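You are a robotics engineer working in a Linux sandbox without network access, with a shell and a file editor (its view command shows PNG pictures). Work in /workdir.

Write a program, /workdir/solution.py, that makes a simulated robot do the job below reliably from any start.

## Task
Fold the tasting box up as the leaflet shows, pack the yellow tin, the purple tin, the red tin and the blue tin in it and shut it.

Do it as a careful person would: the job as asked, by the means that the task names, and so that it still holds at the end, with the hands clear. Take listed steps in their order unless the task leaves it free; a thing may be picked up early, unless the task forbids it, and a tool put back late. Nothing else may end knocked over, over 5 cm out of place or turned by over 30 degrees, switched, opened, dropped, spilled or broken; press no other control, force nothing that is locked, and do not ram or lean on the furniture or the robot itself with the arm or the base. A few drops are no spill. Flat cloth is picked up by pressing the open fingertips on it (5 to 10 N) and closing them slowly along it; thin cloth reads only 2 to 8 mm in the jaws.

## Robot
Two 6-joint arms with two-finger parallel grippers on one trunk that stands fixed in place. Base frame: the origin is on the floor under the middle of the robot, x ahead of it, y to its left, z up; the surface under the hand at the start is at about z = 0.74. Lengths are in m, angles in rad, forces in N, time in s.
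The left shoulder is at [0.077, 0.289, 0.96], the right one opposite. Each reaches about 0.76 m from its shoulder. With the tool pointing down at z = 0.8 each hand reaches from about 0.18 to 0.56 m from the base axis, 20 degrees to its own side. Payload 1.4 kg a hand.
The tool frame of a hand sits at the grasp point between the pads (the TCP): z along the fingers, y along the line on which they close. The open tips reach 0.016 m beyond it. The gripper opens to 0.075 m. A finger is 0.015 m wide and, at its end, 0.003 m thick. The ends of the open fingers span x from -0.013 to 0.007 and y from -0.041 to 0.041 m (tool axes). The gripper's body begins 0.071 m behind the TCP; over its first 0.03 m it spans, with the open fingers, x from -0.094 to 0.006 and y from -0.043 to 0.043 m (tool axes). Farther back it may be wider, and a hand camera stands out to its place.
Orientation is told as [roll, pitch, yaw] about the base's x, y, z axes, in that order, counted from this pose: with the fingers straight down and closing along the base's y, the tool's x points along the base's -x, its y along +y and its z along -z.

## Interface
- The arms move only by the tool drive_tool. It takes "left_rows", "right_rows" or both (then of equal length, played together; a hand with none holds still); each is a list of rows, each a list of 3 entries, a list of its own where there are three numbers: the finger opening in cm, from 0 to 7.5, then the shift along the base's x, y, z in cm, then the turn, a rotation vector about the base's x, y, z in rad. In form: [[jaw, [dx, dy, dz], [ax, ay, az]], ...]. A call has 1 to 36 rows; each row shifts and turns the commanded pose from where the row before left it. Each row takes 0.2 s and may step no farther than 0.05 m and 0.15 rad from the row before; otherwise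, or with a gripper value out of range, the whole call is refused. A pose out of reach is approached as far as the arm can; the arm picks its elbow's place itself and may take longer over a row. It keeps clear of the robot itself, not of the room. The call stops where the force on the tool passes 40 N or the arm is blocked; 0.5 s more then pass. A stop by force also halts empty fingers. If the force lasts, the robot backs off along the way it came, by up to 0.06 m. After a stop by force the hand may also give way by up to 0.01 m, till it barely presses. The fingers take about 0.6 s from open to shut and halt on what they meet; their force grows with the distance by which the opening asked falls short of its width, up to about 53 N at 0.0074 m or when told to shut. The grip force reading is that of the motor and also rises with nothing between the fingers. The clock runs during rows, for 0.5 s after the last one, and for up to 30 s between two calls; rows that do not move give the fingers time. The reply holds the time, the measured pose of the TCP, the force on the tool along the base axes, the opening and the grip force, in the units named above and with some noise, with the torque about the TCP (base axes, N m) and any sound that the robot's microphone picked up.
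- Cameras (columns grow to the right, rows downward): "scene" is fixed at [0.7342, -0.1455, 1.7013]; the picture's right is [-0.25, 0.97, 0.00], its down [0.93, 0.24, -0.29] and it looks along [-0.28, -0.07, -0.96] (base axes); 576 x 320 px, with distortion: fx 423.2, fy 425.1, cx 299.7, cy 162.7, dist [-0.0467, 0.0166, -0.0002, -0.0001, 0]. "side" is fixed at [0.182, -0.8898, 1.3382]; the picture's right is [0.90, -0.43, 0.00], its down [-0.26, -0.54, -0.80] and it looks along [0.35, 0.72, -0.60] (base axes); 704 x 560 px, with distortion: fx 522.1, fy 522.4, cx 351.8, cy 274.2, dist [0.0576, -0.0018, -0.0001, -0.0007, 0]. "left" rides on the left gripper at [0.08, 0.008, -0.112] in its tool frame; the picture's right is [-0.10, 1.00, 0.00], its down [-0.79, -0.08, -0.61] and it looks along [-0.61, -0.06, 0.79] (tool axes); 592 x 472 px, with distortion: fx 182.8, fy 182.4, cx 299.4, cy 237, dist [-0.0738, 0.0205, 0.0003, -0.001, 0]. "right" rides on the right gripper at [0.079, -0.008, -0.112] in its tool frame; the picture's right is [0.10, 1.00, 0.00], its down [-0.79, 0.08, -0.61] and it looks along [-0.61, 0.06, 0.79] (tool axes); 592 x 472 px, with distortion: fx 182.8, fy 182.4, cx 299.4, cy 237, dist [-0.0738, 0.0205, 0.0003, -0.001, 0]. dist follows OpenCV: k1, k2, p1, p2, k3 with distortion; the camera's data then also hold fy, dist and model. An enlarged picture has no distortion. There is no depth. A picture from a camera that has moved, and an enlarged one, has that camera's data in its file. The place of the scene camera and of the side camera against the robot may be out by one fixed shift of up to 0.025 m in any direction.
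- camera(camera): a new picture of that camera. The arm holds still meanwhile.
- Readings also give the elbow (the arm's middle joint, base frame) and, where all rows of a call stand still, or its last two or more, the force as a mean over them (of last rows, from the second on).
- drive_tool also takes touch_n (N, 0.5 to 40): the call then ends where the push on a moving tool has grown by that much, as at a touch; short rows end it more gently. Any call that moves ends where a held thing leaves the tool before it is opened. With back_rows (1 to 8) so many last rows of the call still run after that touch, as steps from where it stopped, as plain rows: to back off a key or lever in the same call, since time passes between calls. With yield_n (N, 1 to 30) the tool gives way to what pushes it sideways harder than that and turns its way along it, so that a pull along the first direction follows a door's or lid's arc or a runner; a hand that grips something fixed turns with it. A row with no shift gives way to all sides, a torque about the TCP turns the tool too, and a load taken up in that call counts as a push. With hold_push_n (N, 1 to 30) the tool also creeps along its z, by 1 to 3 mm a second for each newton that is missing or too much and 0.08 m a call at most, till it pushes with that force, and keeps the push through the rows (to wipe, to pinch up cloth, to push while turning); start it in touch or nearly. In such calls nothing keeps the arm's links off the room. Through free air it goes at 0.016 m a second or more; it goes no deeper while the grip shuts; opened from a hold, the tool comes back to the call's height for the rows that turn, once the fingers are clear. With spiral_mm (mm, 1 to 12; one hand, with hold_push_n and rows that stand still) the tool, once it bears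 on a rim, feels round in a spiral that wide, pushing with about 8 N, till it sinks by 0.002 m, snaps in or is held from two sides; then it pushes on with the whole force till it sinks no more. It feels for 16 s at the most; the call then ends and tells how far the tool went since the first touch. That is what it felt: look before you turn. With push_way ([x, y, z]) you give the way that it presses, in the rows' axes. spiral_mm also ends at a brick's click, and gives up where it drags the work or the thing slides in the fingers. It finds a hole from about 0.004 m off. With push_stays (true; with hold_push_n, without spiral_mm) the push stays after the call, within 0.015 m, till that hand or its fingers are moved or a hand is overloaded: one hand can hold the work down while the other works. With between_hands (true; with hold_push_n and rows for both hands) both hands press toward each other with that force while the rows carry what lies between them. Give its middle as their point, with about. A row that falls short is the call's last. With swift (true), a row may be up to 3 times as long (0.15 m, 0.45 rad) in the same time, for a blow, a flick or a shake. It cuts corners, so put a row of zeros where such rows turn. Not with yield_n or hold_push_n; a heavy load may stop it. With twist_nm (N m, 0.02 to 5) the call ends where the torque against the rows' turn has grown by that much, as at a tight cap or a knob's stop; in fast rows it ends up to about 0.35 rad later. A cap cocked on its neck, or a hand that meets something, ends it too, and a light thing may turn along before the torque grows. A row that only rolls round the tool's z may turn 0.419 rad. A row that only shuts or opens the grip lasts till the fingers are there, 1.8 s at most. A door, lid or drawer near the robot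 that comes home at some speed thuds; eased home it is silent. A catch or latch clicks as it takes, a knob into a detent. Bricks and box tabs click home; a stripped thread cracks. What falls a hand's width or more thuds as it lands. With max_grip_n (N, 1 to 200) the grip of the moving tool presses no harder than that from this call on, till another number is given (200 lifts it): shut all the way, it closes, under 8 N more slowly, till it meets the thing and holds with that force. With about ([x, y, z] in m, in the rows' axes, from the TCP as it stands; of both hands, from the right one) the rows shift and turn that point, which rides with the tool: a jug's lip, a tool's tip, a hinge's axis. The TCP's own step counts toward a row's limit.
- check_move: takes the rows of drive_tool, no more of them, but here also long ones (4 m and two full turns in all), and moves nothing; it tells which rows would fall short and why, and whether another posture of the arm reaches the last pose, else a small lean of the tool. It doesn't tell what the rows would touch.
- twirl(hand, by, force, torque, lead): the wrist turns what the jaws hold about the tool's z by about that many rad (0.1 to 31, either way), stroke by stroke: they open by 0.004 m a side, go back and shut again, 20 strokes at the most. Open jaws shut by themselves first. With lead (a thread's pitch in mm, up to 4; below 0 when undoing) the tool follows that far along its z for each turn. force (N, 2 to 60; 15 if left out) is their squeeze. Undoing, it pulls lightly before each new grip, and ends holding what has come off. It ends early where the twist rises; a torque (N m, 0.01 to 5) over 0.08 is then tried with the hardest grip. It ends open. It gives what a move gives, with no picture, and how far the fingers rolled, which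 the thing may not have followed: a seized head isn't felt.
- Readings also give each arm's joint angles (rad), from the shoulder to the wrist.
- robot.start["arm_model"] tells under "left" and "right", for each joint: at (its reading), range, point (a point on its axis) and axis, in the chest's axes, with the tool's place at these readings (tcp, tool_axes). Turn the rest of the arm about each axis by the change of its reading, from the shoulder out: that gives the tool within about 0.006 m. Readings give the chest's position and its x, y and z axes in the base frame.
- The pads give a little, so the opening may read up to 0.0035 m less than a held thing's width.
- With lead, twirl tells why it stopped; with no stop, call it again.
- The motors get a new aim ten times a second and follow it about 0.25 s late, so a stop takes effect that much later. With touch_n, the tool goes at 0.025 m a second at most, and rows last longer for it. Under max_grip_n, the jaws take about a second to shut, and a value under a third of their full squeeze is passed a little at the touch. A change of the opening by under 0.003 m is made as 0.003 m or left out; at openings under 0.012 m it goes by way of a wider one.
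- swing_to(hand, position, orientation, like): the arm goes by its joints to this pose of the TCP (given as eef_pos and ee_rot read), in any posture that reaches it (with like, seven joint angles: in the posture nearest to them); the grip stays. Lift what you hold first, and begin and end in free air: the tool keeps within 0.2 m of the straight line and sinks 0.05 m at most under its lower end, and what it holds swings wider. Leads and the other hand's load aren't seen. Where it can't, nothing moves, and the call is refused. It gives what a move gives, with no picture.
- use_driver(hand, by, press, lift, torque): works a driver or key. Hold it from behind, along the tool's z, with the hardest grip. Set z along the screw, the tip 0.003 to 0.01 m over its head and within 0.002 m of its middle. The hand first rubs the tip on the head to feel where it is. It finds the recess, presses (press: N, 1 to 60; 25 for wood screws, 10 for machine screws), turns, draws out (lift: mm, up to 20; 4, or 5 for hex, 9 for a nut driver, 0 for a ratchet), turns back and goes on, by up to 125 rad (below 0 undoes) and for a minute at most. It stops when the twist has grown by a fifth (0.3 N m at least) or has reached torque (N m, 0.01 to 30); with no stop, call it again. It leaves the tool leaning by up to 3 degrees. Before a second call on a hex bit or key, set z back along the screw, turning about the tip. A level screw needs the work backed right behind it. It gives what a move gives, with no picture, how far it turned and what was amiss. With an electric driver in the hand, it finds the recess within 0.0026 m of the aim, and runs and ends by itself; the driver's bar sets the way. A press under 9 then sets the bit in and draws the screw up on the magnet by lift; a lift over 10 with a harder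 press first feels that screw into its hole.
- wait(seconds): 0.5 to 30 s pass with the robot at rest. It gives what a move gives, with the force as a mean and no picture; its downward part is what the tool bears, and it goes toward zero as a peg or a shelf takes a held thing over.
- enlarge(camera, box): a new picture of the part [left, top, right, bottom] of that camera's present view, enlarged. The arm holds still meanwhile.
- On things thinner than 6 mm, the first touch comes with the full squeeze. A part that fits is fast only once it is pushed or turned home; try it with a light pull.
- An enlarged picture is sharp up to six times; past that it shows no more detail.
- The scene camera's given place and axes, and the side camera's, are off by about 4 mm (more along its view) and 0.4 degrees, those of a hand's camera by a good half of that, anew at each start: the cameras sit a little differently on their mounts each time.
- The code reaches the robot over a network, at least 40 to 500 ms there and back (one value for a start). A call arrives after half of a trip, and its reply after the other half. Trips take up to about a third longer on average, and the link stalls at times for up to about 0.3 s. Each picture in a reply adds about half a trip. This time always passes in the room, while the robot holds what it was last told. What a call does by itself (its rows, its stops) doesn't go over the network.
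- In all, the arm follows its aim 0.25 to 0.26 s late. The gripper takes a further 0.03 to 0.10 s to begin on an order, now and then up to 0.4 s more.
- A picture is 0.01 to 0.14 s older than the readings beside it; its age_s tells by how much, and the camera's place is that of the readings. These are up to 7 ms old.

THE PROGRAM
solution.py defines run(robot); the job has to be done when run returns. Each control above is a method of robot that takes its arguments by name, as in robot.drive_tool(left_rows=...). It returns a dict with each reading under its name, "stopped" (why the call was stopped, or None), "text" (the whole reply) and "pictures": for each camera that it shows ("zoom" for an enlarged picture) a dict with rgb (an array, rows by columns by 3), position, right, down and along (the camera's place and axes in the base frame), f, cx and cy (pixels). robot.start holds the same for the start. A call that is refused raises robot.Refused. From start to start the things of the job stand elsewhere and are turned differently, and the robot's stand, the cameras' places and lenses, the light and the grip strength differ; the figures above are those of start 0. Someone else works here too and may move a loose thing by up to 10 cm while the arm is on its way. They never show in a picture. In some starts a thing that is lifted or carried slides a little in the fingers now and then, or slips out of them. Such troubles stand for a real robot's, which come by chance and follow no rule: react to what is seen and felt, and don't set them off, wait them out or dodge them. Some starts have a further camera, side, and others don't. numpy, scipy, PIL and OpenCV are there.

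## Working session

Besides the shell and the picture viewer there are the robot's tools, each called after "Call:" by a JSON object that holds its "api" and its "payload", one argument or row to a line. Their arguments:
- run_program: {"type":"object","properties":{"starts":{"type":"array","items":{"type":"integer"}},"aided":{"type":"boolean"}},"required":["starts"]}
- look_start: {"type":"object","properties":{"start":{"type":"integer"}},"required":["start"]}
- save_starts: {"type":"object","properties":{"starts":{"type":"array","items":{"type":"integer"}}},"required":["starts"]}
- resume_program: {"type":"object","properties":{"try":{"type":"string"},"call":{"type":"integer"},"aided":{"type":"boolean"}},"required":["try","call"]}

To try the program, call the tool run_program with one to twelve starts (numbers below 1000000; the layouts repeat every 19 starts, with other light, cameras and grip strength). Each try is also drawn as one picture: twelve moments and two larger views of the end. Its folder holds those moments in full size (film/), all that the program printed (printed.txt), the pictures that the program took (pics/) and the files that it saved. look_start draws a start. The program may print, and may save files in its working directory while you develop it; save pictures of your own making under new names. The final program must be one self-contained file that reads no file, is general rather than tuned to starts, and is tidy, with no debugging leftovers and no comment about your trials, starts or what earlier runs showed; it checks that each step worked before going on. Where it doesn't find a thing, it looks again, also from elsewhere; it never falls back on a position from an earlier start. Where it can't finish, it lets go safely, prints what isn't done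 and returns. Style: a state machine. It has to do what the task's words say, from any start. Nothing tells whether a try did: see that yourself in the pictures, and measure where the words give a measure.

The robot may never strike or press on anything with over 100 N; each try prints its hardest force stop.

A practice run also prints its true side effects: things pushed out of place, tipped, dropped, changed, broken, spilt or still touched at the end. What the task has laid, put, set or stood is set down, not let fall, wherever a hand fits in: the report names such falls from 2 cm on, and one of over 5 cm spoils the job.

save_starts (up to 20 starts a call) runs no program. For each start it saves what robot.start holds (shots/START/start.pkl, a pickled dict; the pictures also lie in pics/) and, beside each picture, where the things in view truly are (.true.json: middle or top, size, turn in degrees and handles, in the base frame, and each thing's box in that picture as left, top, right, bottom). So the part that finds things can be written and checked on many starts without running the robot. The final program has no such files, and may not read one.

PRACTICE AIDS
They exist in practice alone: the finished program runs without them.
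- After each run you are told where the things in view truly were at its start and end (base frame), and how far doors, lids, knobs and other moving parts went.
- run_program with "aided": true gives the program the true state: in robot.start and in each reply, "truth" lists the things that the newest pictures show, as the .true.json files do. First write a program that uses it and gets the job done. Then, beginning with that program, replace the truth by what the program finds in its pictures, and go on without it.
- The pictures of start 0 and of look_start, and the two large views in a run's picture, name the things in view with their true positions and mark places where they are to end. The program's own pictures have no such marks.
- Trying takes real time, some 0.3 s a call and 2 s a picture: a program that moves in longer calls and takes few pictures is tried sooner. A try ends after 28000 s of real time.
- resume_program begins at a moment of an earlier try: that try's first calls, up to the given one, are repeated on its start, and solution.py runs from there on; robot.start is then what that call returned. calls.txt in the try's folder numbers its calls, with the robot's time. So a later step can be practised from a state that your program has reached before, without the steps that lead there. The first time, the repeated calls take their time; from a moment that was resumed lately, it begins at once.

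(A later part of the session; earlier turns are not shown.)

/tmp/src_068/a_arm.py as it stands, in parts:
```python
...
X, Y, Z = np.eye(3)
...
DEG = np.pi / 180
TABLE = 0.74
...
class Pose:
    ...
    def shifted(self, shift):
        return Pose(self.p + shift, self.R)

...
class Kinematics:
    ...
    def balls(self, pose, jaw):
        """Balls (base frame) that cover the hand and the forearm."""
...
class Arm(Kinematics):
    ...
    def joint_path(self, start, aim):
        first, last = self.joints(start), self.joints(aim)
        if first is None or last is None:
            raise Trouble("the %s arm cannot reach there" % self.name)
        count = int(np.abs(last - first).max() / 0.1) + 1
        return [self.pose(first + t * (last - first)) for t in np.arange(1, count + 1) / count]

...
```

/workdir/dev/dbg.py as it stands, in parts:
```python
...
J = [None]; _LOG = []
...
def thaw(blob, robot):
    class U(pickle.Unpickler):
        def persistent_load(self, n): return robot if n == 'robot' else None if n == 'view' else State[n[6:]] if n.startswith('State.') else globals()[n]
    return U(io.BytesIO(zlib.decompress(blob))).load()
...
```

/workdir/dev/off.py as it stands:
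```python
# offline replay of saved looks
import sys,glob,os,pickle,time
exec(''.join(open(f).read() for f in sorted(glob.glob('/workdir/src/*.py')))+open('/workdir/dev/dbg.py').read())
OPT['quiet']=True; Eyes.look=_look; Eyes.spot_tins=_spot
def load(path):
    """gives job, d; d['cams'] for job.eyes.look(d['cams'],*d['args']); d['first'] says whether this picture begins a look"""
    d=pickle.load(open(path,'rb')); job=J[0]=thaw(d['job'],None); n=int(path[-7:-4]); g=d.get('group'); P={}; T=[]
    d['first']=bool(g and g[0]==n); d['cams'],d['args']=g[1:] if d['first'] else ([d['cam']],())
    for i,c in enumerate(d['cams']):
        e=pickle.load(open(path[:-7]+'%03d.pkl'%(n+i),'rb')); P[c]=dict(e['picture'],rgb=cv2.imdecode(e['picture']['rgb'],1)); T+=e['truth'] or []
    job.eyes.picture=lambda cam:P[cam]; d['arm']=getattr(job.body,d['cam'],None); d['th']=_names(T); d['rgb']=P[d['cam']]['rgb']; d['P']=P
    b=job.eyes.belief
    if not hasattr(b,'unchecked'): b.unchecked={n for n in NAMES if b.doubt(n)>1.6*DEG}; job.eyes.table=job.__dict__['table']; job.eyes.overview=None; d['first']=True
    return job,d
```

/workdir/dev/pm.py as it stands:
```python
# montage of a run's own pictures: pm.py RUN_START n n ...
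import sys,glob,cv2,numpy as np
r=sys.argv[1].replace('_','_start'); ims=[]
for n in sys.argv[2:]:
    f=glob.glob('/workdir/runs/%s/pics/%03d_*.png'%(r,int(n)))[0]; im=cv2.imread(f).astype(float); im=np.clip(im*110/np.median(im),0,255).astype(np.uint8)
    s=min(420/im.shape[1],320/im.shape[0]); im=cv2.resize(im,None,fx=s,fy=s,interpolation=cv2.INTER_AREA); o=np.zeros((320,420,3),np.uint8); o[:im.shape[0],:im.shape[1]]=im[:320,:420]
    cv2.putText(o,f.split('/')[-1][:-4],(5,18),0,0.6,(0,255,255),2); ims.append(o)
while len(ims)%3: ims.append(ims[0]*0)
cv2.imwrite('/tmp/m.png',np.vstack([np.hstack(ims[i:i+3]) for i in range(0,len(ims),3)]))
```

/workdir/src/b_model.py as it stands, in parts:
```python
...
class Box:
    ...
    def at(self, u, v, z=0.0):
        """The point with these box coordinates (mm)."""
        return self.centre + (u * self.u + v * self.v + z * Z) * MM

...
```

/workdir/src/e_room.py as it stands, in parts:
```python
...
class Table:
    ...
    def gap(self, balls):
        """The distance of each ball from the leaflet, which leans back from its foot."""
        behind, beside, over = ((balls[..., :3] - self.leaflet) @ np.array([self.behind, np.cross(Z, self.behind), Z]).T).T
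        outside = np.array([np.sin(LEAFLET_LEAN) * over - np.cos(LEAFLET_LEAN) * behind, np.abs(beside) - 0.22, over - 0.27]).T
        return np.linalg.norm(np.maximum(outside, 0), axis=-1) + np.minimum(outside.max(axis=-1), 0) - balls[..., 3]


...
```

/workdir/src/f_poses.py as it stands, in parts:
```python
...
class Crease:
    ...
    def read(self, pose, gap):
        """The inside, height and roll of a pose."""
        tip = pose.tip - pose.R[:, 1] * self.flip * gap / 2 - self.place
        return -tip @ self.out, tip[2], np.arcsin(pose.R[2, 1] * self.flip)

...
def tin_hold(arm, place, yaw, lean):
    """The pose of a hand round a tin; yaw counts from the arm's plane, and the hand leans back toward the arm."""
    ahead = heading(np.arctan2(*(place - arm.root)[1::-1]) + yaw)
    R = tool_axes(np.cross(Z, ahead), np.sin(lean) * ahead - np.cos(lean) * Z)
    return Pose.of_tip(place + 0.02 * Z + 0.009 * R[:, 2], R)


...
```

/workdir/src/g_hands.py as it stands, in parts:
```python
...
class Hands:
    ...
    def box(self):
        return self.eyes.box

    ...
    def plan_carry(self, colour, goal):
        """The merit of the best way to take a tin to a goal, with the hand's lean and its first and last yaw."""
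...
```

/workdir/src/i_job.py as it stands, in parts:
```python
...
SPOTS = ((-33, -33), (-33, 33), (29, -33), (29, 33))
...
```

View /tmp/m.png

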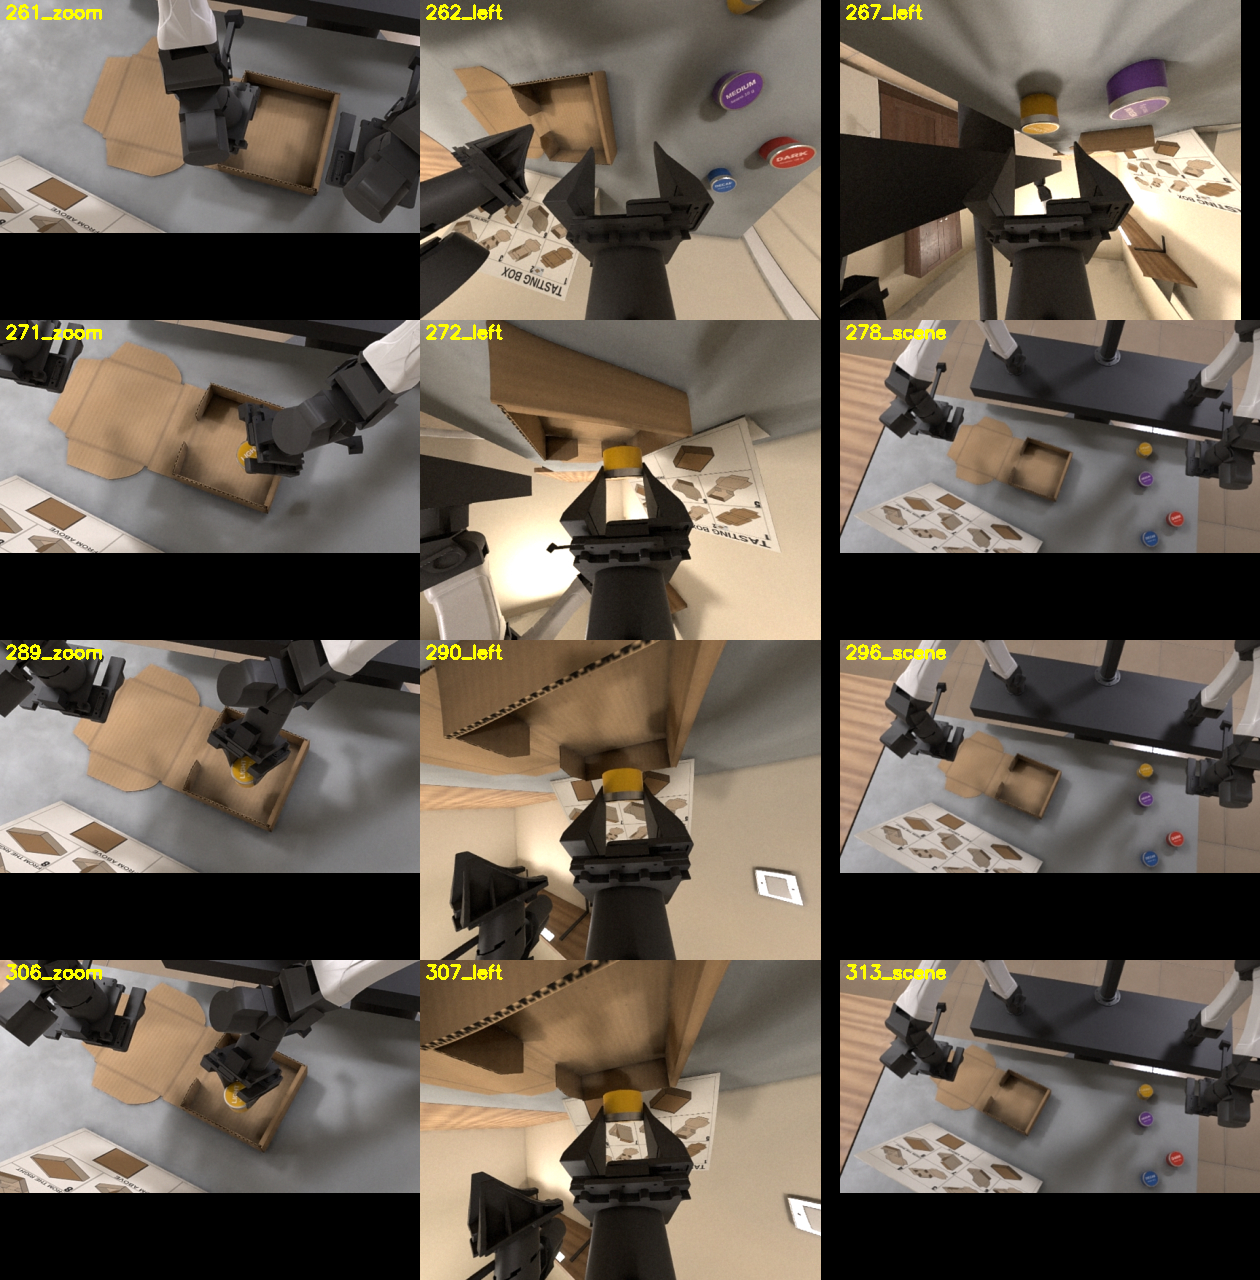

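```bash
cd /workdir && grep -n '== pack' -A3 runs/073_start52/log.txt | cut -c1-150; cat > /tmp/t1.py <<'EOF'
exec(open('/workdir/dev/off.py').read())
job=J[0]=thaw(open('/workdir/runs/073_start52/save_pack_0.bin','rb').read(),None)
print(job.box.centre,job.box.yaw/DEG,job.tins)
left=job.left
for tin in [(0.237,0.182),(0.22,0.2),(0.2,0.25),(0.3,0.2),(0.5,0.2),(0.25,0.35)]:
  job.tins['yellow']=np.array([*tin,TABLE])
  for spot in SPOTS[:2]:
    goal=job.box.at(*spot,3)
    m,lean,first,last=job.plan_carry('yellow',goal)
    a=tin_hold(left,job.tins['yellow'],first,lean); b=tin_hold(left,goal,last,lean)
    local=(job.tins['yellow']-a.p)@a.R; up=Z@a.R
    path=left.joint_path(a.shifted(0.072*Z),b.shifted(0.069*Z))
    print(tin,spot,'merit %.2f lean %.0f first %.0f last %.0f'%(m,lean/DEG,first/DEG,last/DEG),'foot z',' '.join('%.0f'%((p.p+p.R@local)[2]*1000-740) for p in path),'| tilt max %.0f'%max(np.arccos((p.R@up)[2])/DEG for p in path),'gap %.0f'%(min(job.box.gap(left.balls(p,0.046)) for p in path)*1000))
EOF
python3 /tmp/t1.py
```

```text
199:== pack t498.3 cpu 51
200- 508 rest<pack R g75.0/0 at -357,35,161 P 0,0,0 F -1,-0,1 off -1,1,-3
201- 515 sight_tin L g74.8/0 at 250,150,57 P 0,0,0 F 0,-1,-0 off 1,-1,3
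202-  tins65 y 0.233 0.183 err -4 1 z0.756 tilt 0;
--
242:== pack t604.4 cpu 57
243-   regain r [ 0.578 -0.882  0.734] [ 0.978 -0.382  0.534] [-0.002 -0.006 -0.001] False t608
244- 608 rest<pack R g75.0/0 at -351,32,165 P 0,0,0 F -0,-0,0 off -0,-1,1
245-  tins82 b 0.513 0.219 err 2 -3 z0.756 tilt 0;
[ 0.365 -0.088  0.74 ] 84.94961172944161 {'yellow': array([0.238, 0.181, 0.74 ]), 'red': array([0.445, 0.299, 0.74 ]), 'purple': array([0.34 , 0.191, 0.74 ]), 'blue': array([0.52 , 0.224, 0.74 ])}
(0.237, 0.182) (-33, -33) merit 0.15 lean -10 first 0 last -110 foot z 75 77 79 80 81 82 83 83 83 83 82 82 80 79 78 76 74 72 | tilt max 4 gap 38
(0.237, 0.182) (-33, 33) merit 0.87 lean -5 first -10 last 90 foot z 76 79 82 84 85 86 87 87 87 86 84 83 81 78 75 72 | tilt max 1 gap 41
(0.22, 0.2) (-33, -33) merit 0.15 lean -10 first 0 last -110 foot z 75 78 81 83 85 86 87 87 87 87 86 85 83 82 80 77 75 72 | tilt max 4 gap 40
(0.22, 0.2) (-33, 33) merit 0.83 lean -10 first 0 last 90 foot z 76 79 81 83 84 85 85 85 85 83 82 80 78 75 72 | tilt max 2 gap 41
(0.2, 0.25) (-33, -33) merit 0.15 lean -10 first 50 last -110 foot z 77 81 85 88 91 93 95 97 98 98 99 98 98 97 96 95 93 91 88 86 83 79 76 72 | tilt max 6 gap 40
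(0.2, 0.25) (-33, 33) merit 0.17 lean -10 first 50 last 90 foot z 79 84 89 93 96 98 99 100 100 99 97 94 91 87 83 78 72 | tilt max 1 gap 41
(0.3, 0.2) (-33, -33) merit 0.56 lean 20 first -10 last 10 foot z 79 85 89 93 97 99 100 101 101 100 98 95 92 88 83 78 72 | tilt max 0 gap 42
(0.3, 0.2) (-33, 33) merit 0.92 lean 0 first 10 last 90 foot z 76 78 81 83 84 85 85 84 83 82 80 78 75 72 | tilt max 0 gap 40
(0.5, 0.2) (-33, -33) merit 0.76 lean 25 first 60 last 10 foot z 72 72 71 71 71 71 71 72 72 72 | tilt max 3 gap 28
(0.5, 0.2) (-33, 33) merit 0.85 lean 5 first 60 last 70 foot z 72 73 73 73 73 73 72 72 | tilt max 0 gap 31
(0.25, 0.35) (-33, -33) merit 0.71 lean 25 first 80 last 10 foot z 79 85 90 94 96 98 99 99 97 95 92 88 83 78 72 | tilt max 6 gap 41
(0.25, 0.35) (-33, 33) merit 0.92 lean 0 first 50 last 90 foot z 79 84 89 93 96 98 99 99 98 97 94 91 87 83 78 72 | tilt max 0 gap 41/tmp/t1.py:13: RuntimeWarning: invalid value encountered in arccos
  print(tin,spot,'merit %.2f lean %.0f first %.0f last %.0f'%(m,lean/DEG,first/DEG,last/DEG),'foot z',' '.join('%.0f'%((p.p+p.R@local)[2]*1000-740) for p in path),'| tilt max %.0f'%max(np.arccos((p.R@up)[2])/DEG for p in path),'gap %.0f'%(min(job.box.gap(left.balls(p,0.046)) for p in path)*1000))
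```

```bash
cd /workdir && python3 - <<'EOF'
import cv2,glob,numpy as np,json
ims=[]
for n in (267,272,285,290,302,307,319,324,335):
    f=glob.glob('runs/076_start109/pics/%03d_*.png'%n)[0]; im=cv2.imread(f).astype(float); im=np.clip(im*110/np.median(im),0,255).astype(np.uint8)
    j=json.load(open(f[:-3]+'json')); print(n,j['position'],j['along'])
    im=cv2.resize(im[90:330,160:440],(420,360),interpolation=cv2.INTER_CUBIC); cv2.putText(im,str(n),(5,18),0,0.6,(0,255,255),2); ims.append(im)
cv2.imwrite('/tmp/m.png',np.vstack([np.hstack(ims[i:i+3]) for i in range(0,9,3)]))
EOF
sed -n '199,222p' runs/073_start52/log.txt | cut -c1-150
```

```text
267 [0.2892, 0.3156, 0.8185] [-0.3422, -0.9377, -0.0603]
272 [0.3627, 0.0115, 0.8465] [0.2251, -0.9732, -0.0473]
285 [0.287, 0.3108, 0.8182] [-0.3593, -0.9308, -0.067]
290 [0.267, -0.1197, 0.8517] [0.8543, -0.5179, -0.0447]
302 [0.2843, 0.315, 0.8164] [-0.343, -0.9371, -0.0646]
307 [0.2713, -0.1556, 0.8527] [0.8286, -0.5576, -0.0493]
319 [0.2874, 0.315, 0.8192] [-0.334, -0.9398, -0.0711]
324 [0.3686, -0.1354, 0.8512] [0.0628, -0.996, -0.0635]
335 [0.2342, -0.1588, 0.8872] [0.6121, -0.7382, -0.2835]
== pack t498.3 cpu 51
 508 rest<pack R g75.0/0 at -357,35,161 P 0,0,0 F -1,-0,1 off -1,1,-3
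 515 sight_tin L g74.8/0 at 250,150,57 P 0,0,0 F 0,-1,-0 off 1,-1,3
  tins65 y 0.233 0.183 err -4 1 z0.756 tilt 0;
 517 pick L g69.9/0 at 251,155,18 P 0,0,0 F 0,-0,1 off 0,-2,3
 520 pick L g46.6/27 at 251,156,16 P 0,0,0 F 0,-0,1 off 0,-0,2
 526 carry L g46.6/27 at -38,-33,88 P 0,0,0 F 1,1,0 off 2,3,-0
  look66 zl q0.93 0.365 -0.093 85 err 3 -1 -0 
 530 carry L g46.6/27 at -38,-36,21 P 0,0,-3 F 2,2,4 off 2,-1,2
 532 carry L g58.5/0 at -38,-36,89 P 0,0,0 F -2,-3,-1 off 2,0,-2
  tins68 y 0.397 -0.134 err 4 -5 z0.759 tilt 0;
 538 sight_tin L g75.0/0 at 278,47,55 P 0,0,0 F -0,0,1 off -2,-2,4
  tins69 p 0.336 0.192 err -1 -1 z0.756 tilt 0;
 540 pick L g70.0/0 at 280,52,16 P 0,0,0 F 0,-0,1 off -1,-1,5
 543 pick L g46.6/28 at 280,53,14 P 0,0,0 F -1,-0,1 off -1,-1,3
 548 carry L g46.6/28 at -33,32,89 P 0,0,0 F 1,-0,0 off -1,0,3
  look70 zl q0.97 0.366 -0.094 85 err 4 -2 -0 
 552 carry L g46.6/28 at -34,33,18 P 0,0,-3 F -3,-2,4 off -1,2,1
 555 carry L g57.6/0 at -31,33,85 P 0,0,0 F 2,1,-1 off 1,1,-4
  tins72 p 0.332 -0.124 err 7 -2 z0.759 tilt 0;
 560 sight_tin L g74.6/0 at 399,-46,57 P 0,0,0 F 1,-0,0 off 0,-3,6
  tins73 r 0.442 0.298 err -5 -1 z0.756 tilt 0;
 563 pick L g69.5/0 at 397,-41,16 P 0,0,0 F -0,2,0 off -0,-1,5
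 566 pick L g46.7/28 at 397,-40,13 P 0,0,0 F -0,0,-1 off -0,-0,2
```

View /tmp/m.png

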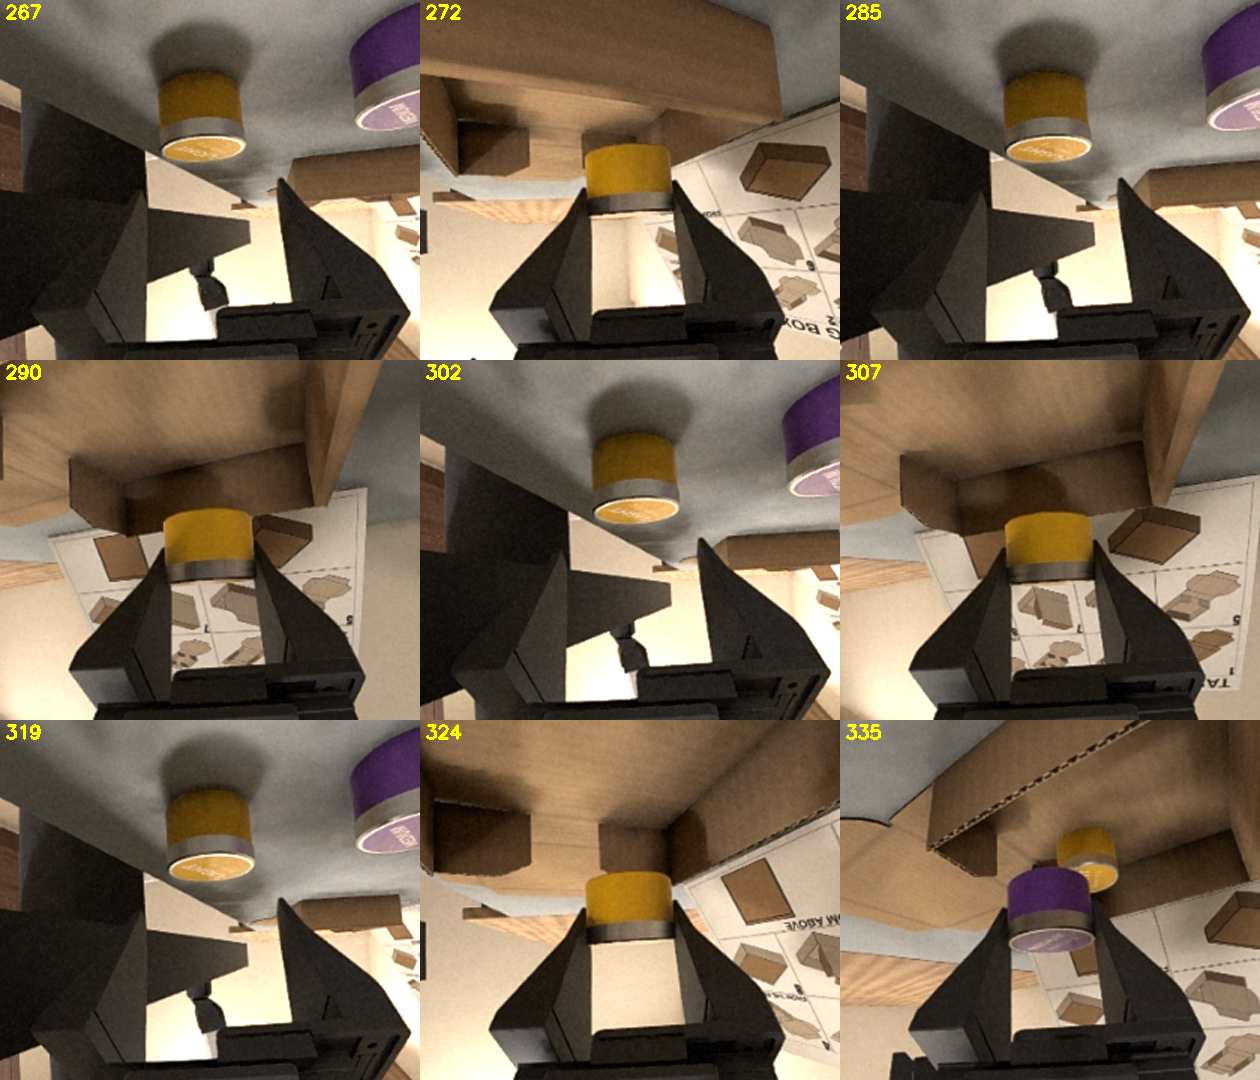

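```bash
cd /workdir && cat > /tmp/t1.py <<'EOF'
exec(open('/workdir/dev/off.py').read())
job=J[0]=thaw(open('/workdir/runs/073_start52/save_pack_0.bin','rb').read(),None)
left=job.left; b0=job.box
for place in [(0.365,-0.088,85),(0.35,-0.1,86),(0.36,-0.11,84),(0.36,-0.16,78)]:
 job.eyes.belief.box=b0.place(place[0],place[1],place[2]*DEG)
 for tin in [(0.237,0.182),(0.23,0.185)]:
    job.tins['yellow']=np.array([*tin,TABLE]); spot=SPOTS[0]
    goal=job.box.at(*spot,3)
    m,lean,first,last=job.plan_carry('yellow',goal)
    a=tin_hold(left,job.tins['yellow'],first,lean); b=tin_hold(left,goal,last,lean)
    local=(job.tins['yellow']-a.p)@a.R; up=Z@a.R
    path=left.joint_path(a.shifted(0.072*Z),b.shifted(0.069*Z))
    print(place,tin,'merit %.2f lean %.0f first %.0f last %.0f'%(m,lean/DEG,first/DEG,last/DEG),'foot z',' '.join('%.0f'%((p.p+p.R@local)[2]*1000-740) for p in path),'| tilt max %.0f'%max(np.arccos(min(1,(p.R@up)[2]))/DEG for p in path),'gap %.0f'%(min(job.box.gap(left.balls(p,0.046)) for p in path)*1000))
EOF
python3 /tmp/t1.py
```

```text
(0.365, -0.088, 85) (0.237, 0.182) merit 0.15 lean -10 first 0 last -110 foot z 75 77 79 80 81 82 83 83 83 83 82 82 81 79 78 76 74 72 | tilt max 4 gap 38
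(0.365, -0.088, 85) (0.23, 0.185) merit 0.15 lean -10 first 0 last -110 foot z 75 77 79 81 82 83 84 84 84 84 83 83 81 80 78 76 74 72 | tilt max 4 gap 39
(0.35, -0.1, 86) (0.237, 0.182) merit 0.27 lean -10 first 0 last 110 foot z 75 77 79 80 82 82 83 83 83 83 82 82 81 79 78 76 74 72 | tilt max 4 gap 39
(0.35, -0.1, 86) (0.23, 0.185) merit 0.27 lean -10 first 0 last 110 foot z 75 77 79 81 83 83 84 84 84 84 84 83 81 80 78 77 74 72 | tilt max 4 gap 39
(0.36, -0.11, 84) (0.237, 0.182) merit 0.12 lean 50 first -70 last -20 foot z 69 66 63 61 60 58 58 57 57 58 59 60 62 65 68 72 | tilt max 12 gap 16
(0.36, -0.11, 84) (0.23, 0.185) merit -0.16 lean 45 first -80 last 30 foot z 68 65 62 60 58 57 56 55 55 55 55 55 55 55 55 56 56 57 58 59 61 63 65 68 72 | tilt max 30 gap 9
(0.36, -0.16, 78) (0.237, 0.182) merit 0.12 lean 50 first -70 last 30 foot z 68 64 61 58 56 55 53 53 52 52 52 52 52 53 54 55 56 57 59 62 64 68 72 | tilt max 30 gap 9
(0.36, -0.16, 78) (0.23, 0.185) merit -0.16 lean 45 first -80 last 30 foot z 69 67 65 63 62 61 60 60 60 60 60 60 60 60 60 60 61 61 62 62 63 65 67 69 72 | tilt max 30 gap 15
```

```bash
cd /workdir && grep -h TROUBLE runs/06[3-9]*/log.txt runs/07*/log.txt | sed 's/ t[0-9]* / /' | sort | uniq -c | sort -rn | cut -c1-150 | head -40; grep -l 'box has moved' runs/0[5-7]*/log.txt | head -20
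```

```text
     10 TROUBLE front_wall ['front_wall']: the tabs did not click home
      8 TROUBLE right_side ['land', 'go', 'go']: the right hand fell short
      4 TROUBLE shut ['shut', 'tuck_in', 'see']: the box has moved
      3 TROUBLE right_side ['make_room', 'drag', 'go']: the right hand fell short
      2 TROUBLE shut ['shut', 'tuck_in']: the lid did not come over
      2 TROUBLE pack ['pack', 'carry', 'pick']: the yellow tin could not be gripped
      2 TROUBLE pack ['carry', 'go', 'go']: stopped in row 6 (left hand): the held thing left the tool; the commanded pose is now the measured one
      2 TROUBLE pack ['carry', 'go', 'go']: stopped in row 10 (left hand): the held thing left the tool; the commanded pose is now the measured one
      1 TROUBLE wings ['wings', 'fold_wing', 'swing_flap']: the right hand missed the flap
      1 TROUBLE shut ['shut']: the lid does not stay shut
      1 TROUBLE shut ['shut', 'bring_lid_over', 'b']: forced
      1 TROUBLE right_side ['right_side', 'side']: the right side does not stay up
      1 TROUBLE right_side ['meet_edge', 'go', 'go']: the right hand fell short
      1 TROUBLE right_side ['carry', 'go', 'go']: stopped in row 10 (left hand): the held thing left the tool; the commanded pose is now the measured 
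      1 TROUBLE pack ['park', 'carry', 'see']: the box is not in sight
      1 TROUBLE pack ['carry', 'go', 'go']: stopped in row 5 (left hand): the held thing left the tool; the commanded pose is now the measured one
      1 TROUBLE pack ['carry', 'go', 'go']: stopped in row 11 (left hand): the held thing left the tool; the commanded pose is now the measured one
      1 TROUBLE lid ['raise_lid', 'go', 'go']: stopped in row 5 (right hand): the force on the tool passed its limit at 40 N (the readings are from af
      1 TROUBLE front_wall ['roll_edge', 'go', 'go']: stopped in row 33 (right hand): the force on the tool passed its limit at 40 N (the readings are
      1 TROUBLE front_wall ['make_room', 'drag', 'go']: stopped in row 8 (left hand): the force on the tool passed its limit at 40 N (the readings are
      1 TROUBLE front_wall ['make_room', 'drag', 'go']: stopped in row 6 (left hand): the force on the tool passed its limit at 40 N (the readings are
      1 TROUBLE front_wall ['front_wall', 'lift_flap']: the inner wall stays flat
      1 TROUBLE front_ears ['fold_ear', 'go', 'go']: the left hand fell short
      1 TROUBLE front_ears ['ears', 'fold_ear', 'swing_flap']: the left hand missed the flap
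runs/064_start12/log.txt
runs/066_start1/log.txt
runs/066_start16/log.txt
runs/068_start1/log.txt
```

View /workdir/runs/076_start110/film.png

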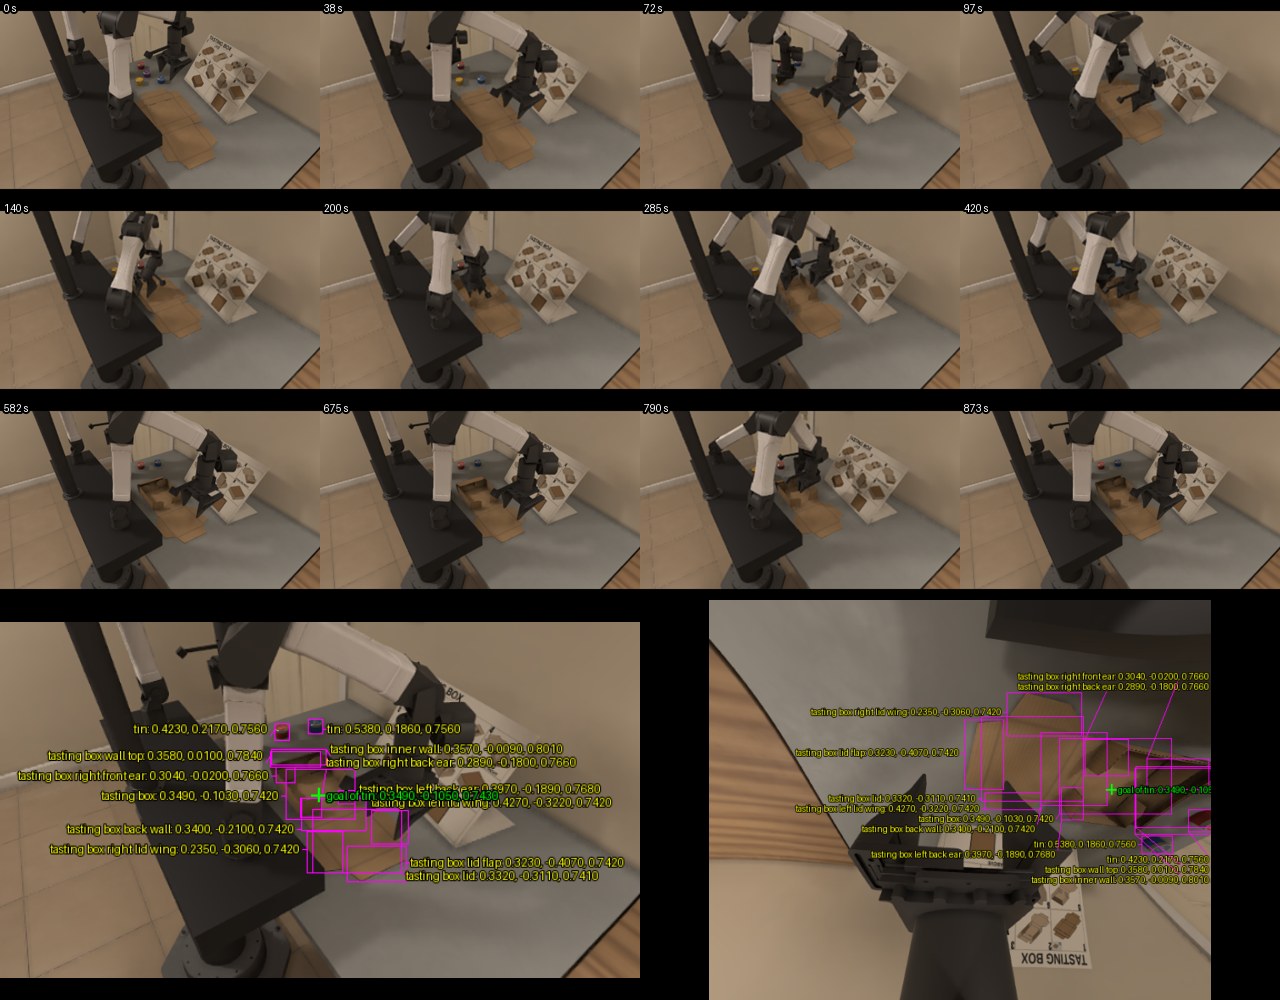

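```bash
cd /workdir && awk '$2>400 {printf "%s %s %s; ", $1,$2,substr($4,1,3)}' runs/076_start110/calls.txt | cut -c1-2600; echo; ls runs/076_start110/pics | grep png | tail -52 | tr '\n' ' '
```

```text
178 401.7 dri; 179 401.9 enl; 180 402.3 cam; 181 405.6 dri; 182 405.8 enl; 183 406.2 cam; 184 408.5 dri; 185 413.1 dri; 186 420.2 dri; 187 424.7 dri; 188 424.9 enl; 189 425.3 cam; 190 428.7 dri; 191 431.3 dri; 192 434.8 dri; 193 435.0 enl; 194 435.4 cam; 195 437.2 dri; 196 439.4 dri; 197 440.5 dri; 198 441.6 dri; 199 448.4 dri; 200 452.3 dri; 201 453.2 swi; 202 456.1 dri; 203 458.9 dri; 204 459.9 swi; 205 461.0 dri; 206 461.2 enl; 207 461.6 cam; 208 464.9 dri; 209 465.2 enl; 210 465.5 cam; 211 467.8 dri; 212 470.0 dri; 213 471.1 dri; 214 472.4 dri; 215 473.5 dri; 216 481.4 dri; 217 484.2 dri; 218 485.1 swi; 219 488.0 dri; 220 490.8 dri; 221 491.7 swi; 222 492.9 dri; 223 493.1 enl; 224 493.4 cam; 225 495.5 dri; 226 497.4 dri; 227 499.8 dri; 228 501.9 dri; 229 502.1 enl; 230 502.5 cam; 231 504.3 dri; 232 506.1 dri; 233 514.5 dri; 234 515.8 dri; 235 518.1 dri; 236 519.9 dri; 237 522.2 dri; 238 524.6 dri; 239 526.1 dri; 240 528.4 dri; 241 530.8 dri; 242 533.1 dri; 243 535.4 dri; 244 537.8 dri; 245 540.1 dri; 246 542.5 dri; 247 544.8 dri; 248 546.3 dri; 249 548.4 dri; 250 549.8 dri; 251 553.1 dri; 252 554.8 dri; 253 556.8 dri; 254 558.1 dri; 255 561.4 dri; 256 563.4 dri; 257 565.3 dri; 258 566.6 dri; 259 570.0 dri; 260 572.7 dri; 261 575.0 dri; 262 577.8 dri; 263 581.4 dri; 264 581.6 cam; 265 583.9 enl; 266 584.3 cam; 267 584.7 cam; 268 590.7 dri; 269 592.6 dri; 270 594.8 dri; 271 596.5 dri; 272 598.6 dri; 273 600.9 dri; 274 602.2 dri; 275 603.6 dri; 276 606.1 dri; 277 606.3 enl; 278 606.7 cam; 279 612.9 dri; 280 613.9 dri; 281 616.2 dri; 282 617.9 dri; 283 619.8 dri; 284 622.1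 dri; 285 623.5 dri; 286 624.8 dri; 287 627.4 dri; 288 627.6 enl; 289 627.9 cam; 290 632.3 dri; 291 634.3 dri; 292 636.7 dri; 293 637.8 dri; 294 638.0 enl; 295 638.4 cam; 296 640.2 dri; 297 642.0 dri; 298 650.0 dri; 299 651.3 dri; 300 653.0 dri; 301 654.8 dri; 302 656.5 dri; 303 658.8 dri; 304 660.4 dri; 305 661.9 dri; 306 664.4 dri; 307 666.0 dri; 308 668.5 dri; 309 671.0 dri; 310 674.4 dri; 311 674.6 cam; 312 676.1 enl; 313 676.5 cam; 314 676.8 cam; 315 682.4 dri; 316 684.3 dri; 317 686.5 dri; 318 688.2 dri; 319 690.2 dri; 320 692.5 dri; 321 693.8 dri; 322 695.2 dri; 323 697.7 dri; 324 698.1 enl; 325 698.4 cam; 326 702.4 dri; 327 704.3 dri; 328 706.7 dri; 329 707.8 dri; 330 708.0 enl; 331 708.4 cam; 332 710.2 dri; 333 712.0 dri; 334 719.6 dri; 335 721.9 dri; 336 723.7 dri; 337 725.4 dri; 338 727.7 dri; 339 730.0 dri; 340 732.3 dri; 341 734.5 dri; 342 736.0 dri; 343 738.3 dri; 344 739.9 dri; 345 742.2 dri; 346 744.5 dri; 347 746.9 dri; 348 749.3 dri; 349 751.6 dri; 350 754.0 dri; 351 7

181_zoom.png 182_right.png 188_zoom.png 189_left.png 196_zoom.png 197_right.png 199_zoom.png 200_left.png 206_zoom.png 207_right.png 209_zoom.png 210_left.png 216_zoom.png 217_right.png 219_zoom.png 220_left.png 226_zoom.png 227_right.png 231_zoom.png 232_right.png 245_zoom.png 246_right.png 248_zoom.png 249_right.png 263_zoom.png 264_right.png 270_zoom.png 271_left.png 307_scene.png 308_zoom.png 309_left.png 310_right.png 320_zoom.png 321_left.png 332_zoom.png 333_left.png 338_zoom.png 339_left.png 356_scene.png 357_zoom.png 358_left.png 359_right.png 369_zoom.png 370_left.png 375_zoom.png 376_left.png 421_scene.png 422_zoom.png 423_left.png 424_right.png 429_zoom.png 430_left.png 
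```

```bash
cd /workdir && python3 dev/pm.py 076_110 219 220 231 232 263 264 270 271 308 309 310 320 321 333 357
```

```text
(no output)
```

View /tmp/m.png

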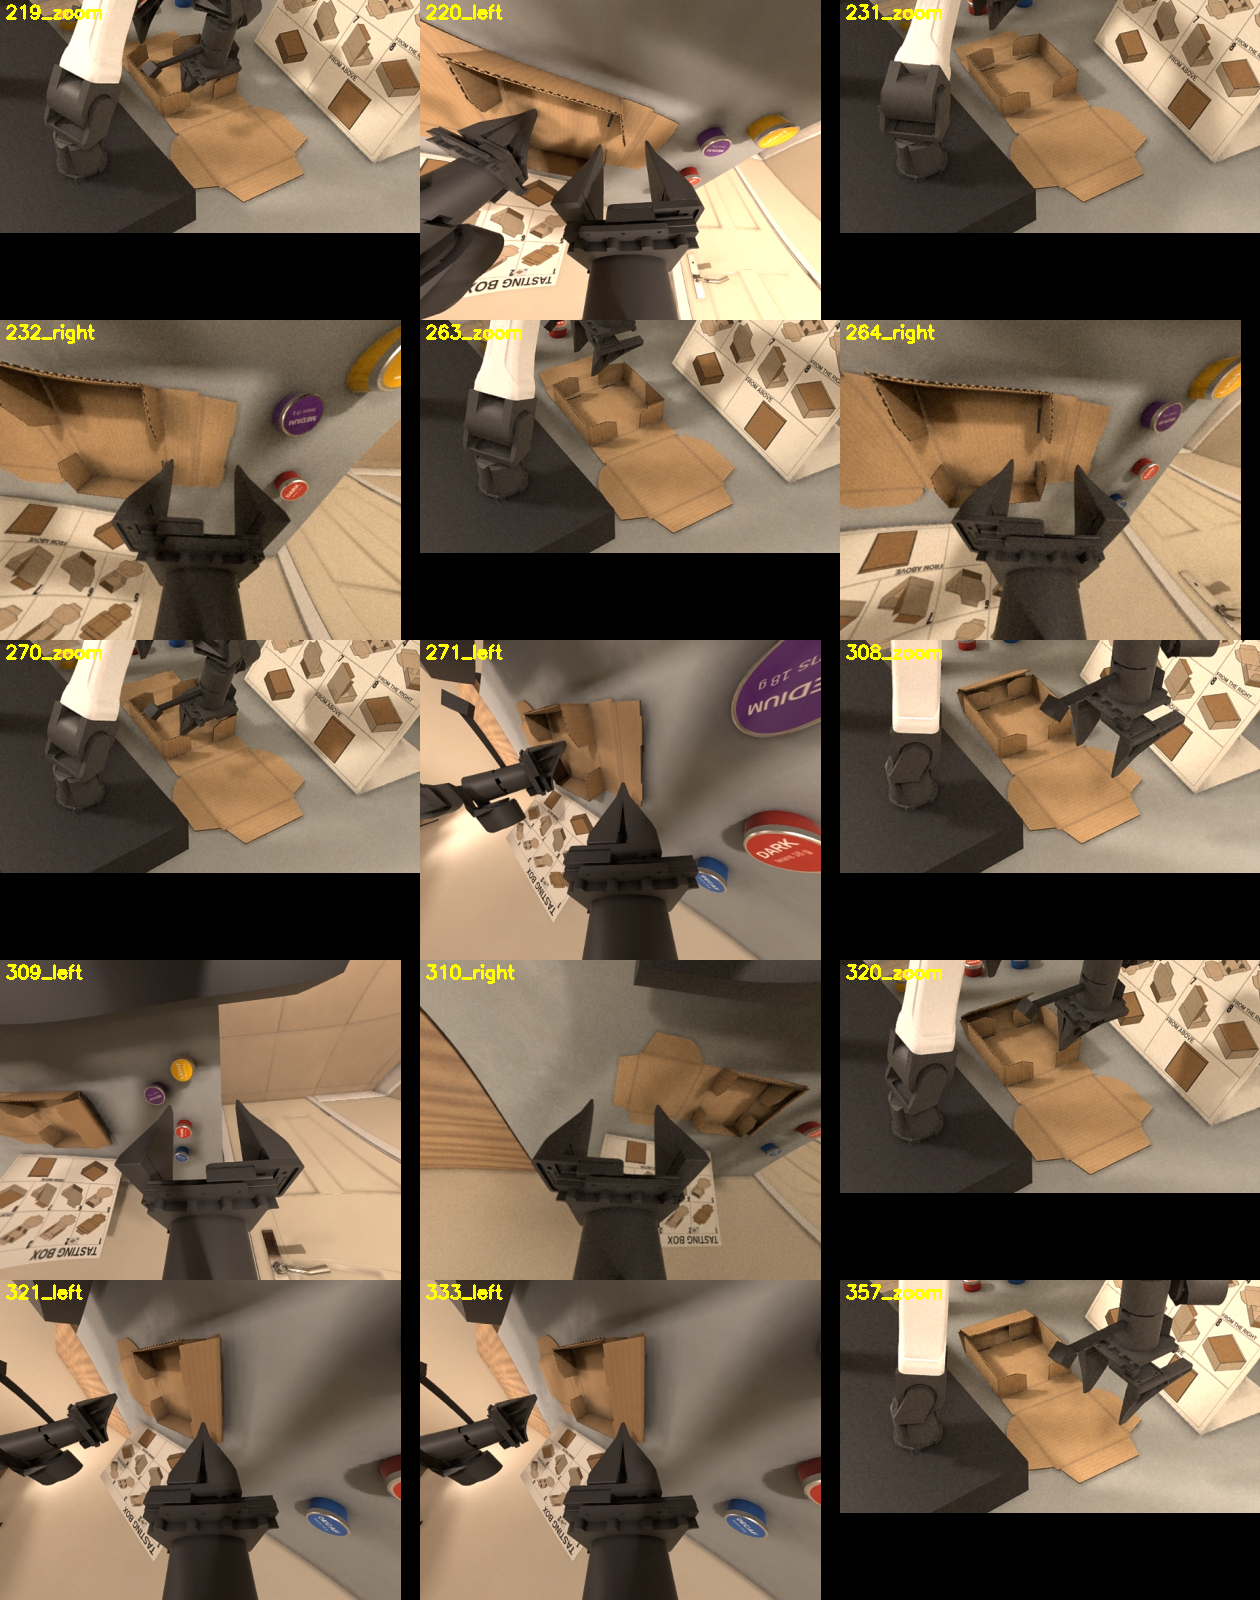

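```bash
cd /workdir && cat > dev/probe_only.py <<'EOF'
import numpy as np
def run(robot):
    th = {}
    for cam in ('scene', 'left', 'right'):
        r = robot.camera(camera=cam)
        for t in r.get('truth') or []: th[t['name'].replace('tasting box ', '')] = t
    print(' '.join('%s=%.1f' % (''.join(w[0] for w in k.split()), t['now']) for k, t in th.items() if 'now' in t and abs(t['now']) > 0.5), th.get('tasting box', {}).get('centre'), th.get('tasting box', {}).get('tilt'))
    s = robot.start
    print(*[(k, s[k]) for k in ('left_eef_pos', 'left_finger_gap', 'left_grip_force', 'left_wrist_force', 'right_eef_pos', 'right_finger_gap')], [l for l in s['text'].split('\n') if 'heard' in l or 'stop' in l])
    for cam in ('scene',): robot.enlarge(camera='scene', box=[200, 90, 400, 250])
EOF
cp dev/probe_only.py solution.py
```

```text
(no output)
```

Call:
{"api": "resume_program", "payload": {
  "try": "076_start110",
  "call": 238,
  "aided": true
}}

```text
start 110: the program ran to its end; ended at 526 s after 4 calls; force stops 0; side effects: tasting box is still touched; tasting box front is still touched; tasting box inner is still touched; picture: runs/077_start110/film.png
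truly, at the start (base frame, m): tasting box middle [0.317, -0.237, 0.741], turned 170.0 degrees; tin middle [0.324, 0.054, 0.756], turned -176.0 degrees; tasting box inside top [0.317, -0.239, 0.743], turned 170.0 degrees; tin middle [0.405, 0.106, 0.756], turned -78.0 degrees; tin middle [0.423, 0.217, 0.756], turned 167.0 degrees; tin middle [0.442, -0.003, 0.756], turned 29.0 degrees; tasting box front wall middle [0.335, -0.132, 0.741], turned to -0.0 degrees (shut 90.0, open 0.0); tasting box left side middle [0.422, -0.255, 0.741], turned to -0.0 degrees (shut 90.0, open 0.0); tasting box right side middle [0.212, -0.22, 0.741], turned to -0.0 degrees (shut 90.0, open 0.0); tasting box wall top middle [0.34, -0.104, 0.741], turned to -0.0 degrees (shut 90.0, open 0.0); tasting box back wall middle [0.299, -0.343, 0.741], turned to -0.0 degrees (shut 90.0, open 0.0); tasting box left front ear middle [0.44, -0.149, 0.741], turned to -0.0 degrees (shut 90.0, open 0.0); tasting box right front ear middle [0.23, -0.114, 0.741], turned to -0.0 degrees (shut 90.0, open 0.0); tasting box inner wall middle [0.344, -0.076, 0.741], turned to 0.0 degrees (shut 90.0, open 0.0); tasting box left back ear middle [0.405, -0.36, 0.741], turned to 0.0 degrees (shut 90.0, open 0.0); tasting box right back ear middle [0.195, -0.324, 0.741], turned to 0.0 degrees (shut 90.0, open 0.0)
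truly, at the end (base frame, m): tasting box middle [0.352, -0.123, 0.741], turned 176.0 degrees; tin middle [0.255, 0.249, 0.756], turned -178.0 degrees; tasting box inside top [0.352, -0.125, 0.743], turned 176.0 degrees; tin middle [0.304, 0.174, 0.756], turned -76.0 degrees; tin middle [0.423, 0.217, 0.756], turned 167.0 degrees; tin middle [0.538, 0.186, 0.756], turned 55.0 degrees; tasting box inner wall middle [0.358, -0.048, 0.77], turned to 120.5 degrees (shut 90.0, open 0.0); tasting box front wall middle [0.359, -0.042, 0.767], turned to 90.5 degrees (shut 90.0, open 0.0); tasting box wall top middle [0.358, -0.045, 0.793], turned to 58.9 degrees (shut 90.0, open 0.0); tasting box right front ear middle [0.305, -0.041, 0.768], turned to 90.0 degrees (shut 90.0, open 0.0); tasting box left front ear middle [0.411, -0.049, 0.768], turned to 90.0 degrees (shut 90.0, open 0.0); tasting box right back ear middle [0.291, -0.2, 0.767], turned to 84.0 degrees (shut 90.0, open 0.0); tasting box back wall middle [0.344, -0.23, 0.741], turned to 0.0 degrees (shut 90.0, open 0.0); tasting box right side middle [0.27, -0.117, 0.767], turned to 88.0 degrees (shut 90.0, open 0.0); tasting box left back ear middle [0.4, -0.208, 0.767], turned to 83.9 degrees (shut 90.0, open 0.0); tasting box left side middle [0.434, -0.13, 0.767], turned to 87.9 degrees (shut 90.0, open 0.0)
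truly, parts that move: tasting box front wall turns from 90 (shut) to 0 (open) degrees: -0 at the start, -0 to 90.5 on the way, 90.5 at the end; tasting box left side turns from 90 (shut) to 0 (open) degrees: -0 at the start, -0 to 146.7 on the way, 87.9 at the end; tasting box right side turns from 90 (shut) to 0 (open) degrees: -0 at the start, -0 to 159 on the way, 88 at the end; tasting box wall top turns from 90 (shut) to 0 (open) degrees: -0 at the start, -0.4 to 61.6 on the way, 58.9 at the end; tasting box back wall turns from 90 (shut) to 0 (open) degrees: -0 at the start, -0 to -0 on the way, 0 at the end; tasting box left front ear turns from 90 (shut) to 0 (open) degrees: -0 at the start, -24 to 141.6 on the way, 90 at the end; tasting box right front ear turns from 90 (shut) to 0 (open) degrees: -0 at the start, -72.1 to 146.1 on the way, 90 at the end; tasting box inner wall turns from 90 (shut) to 0 (open) degrees: 0 at the start, -0.1 to 120.6 on the way, 120.5 at the end
iw=120.5 fw=90.5 wt=58.9 rfe=90.0 lfe=90.0 rbe=84.0 rs=88.0 lbe=83.9 ls=87.9 [0.352, -0.123, 0.741] 0
('left_eef_pos', [0.3588, -0.0445, 0.7716]) ('left_finger_gap', 0.0086) ('left_grip_force', 22.3) ('left_wrist_force', [-2.9, 1.8, 2.0]) ('right_eef_pos', [0.334, -0.1606, 0.754]) ('right_finger_gap', 0.0) []
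```

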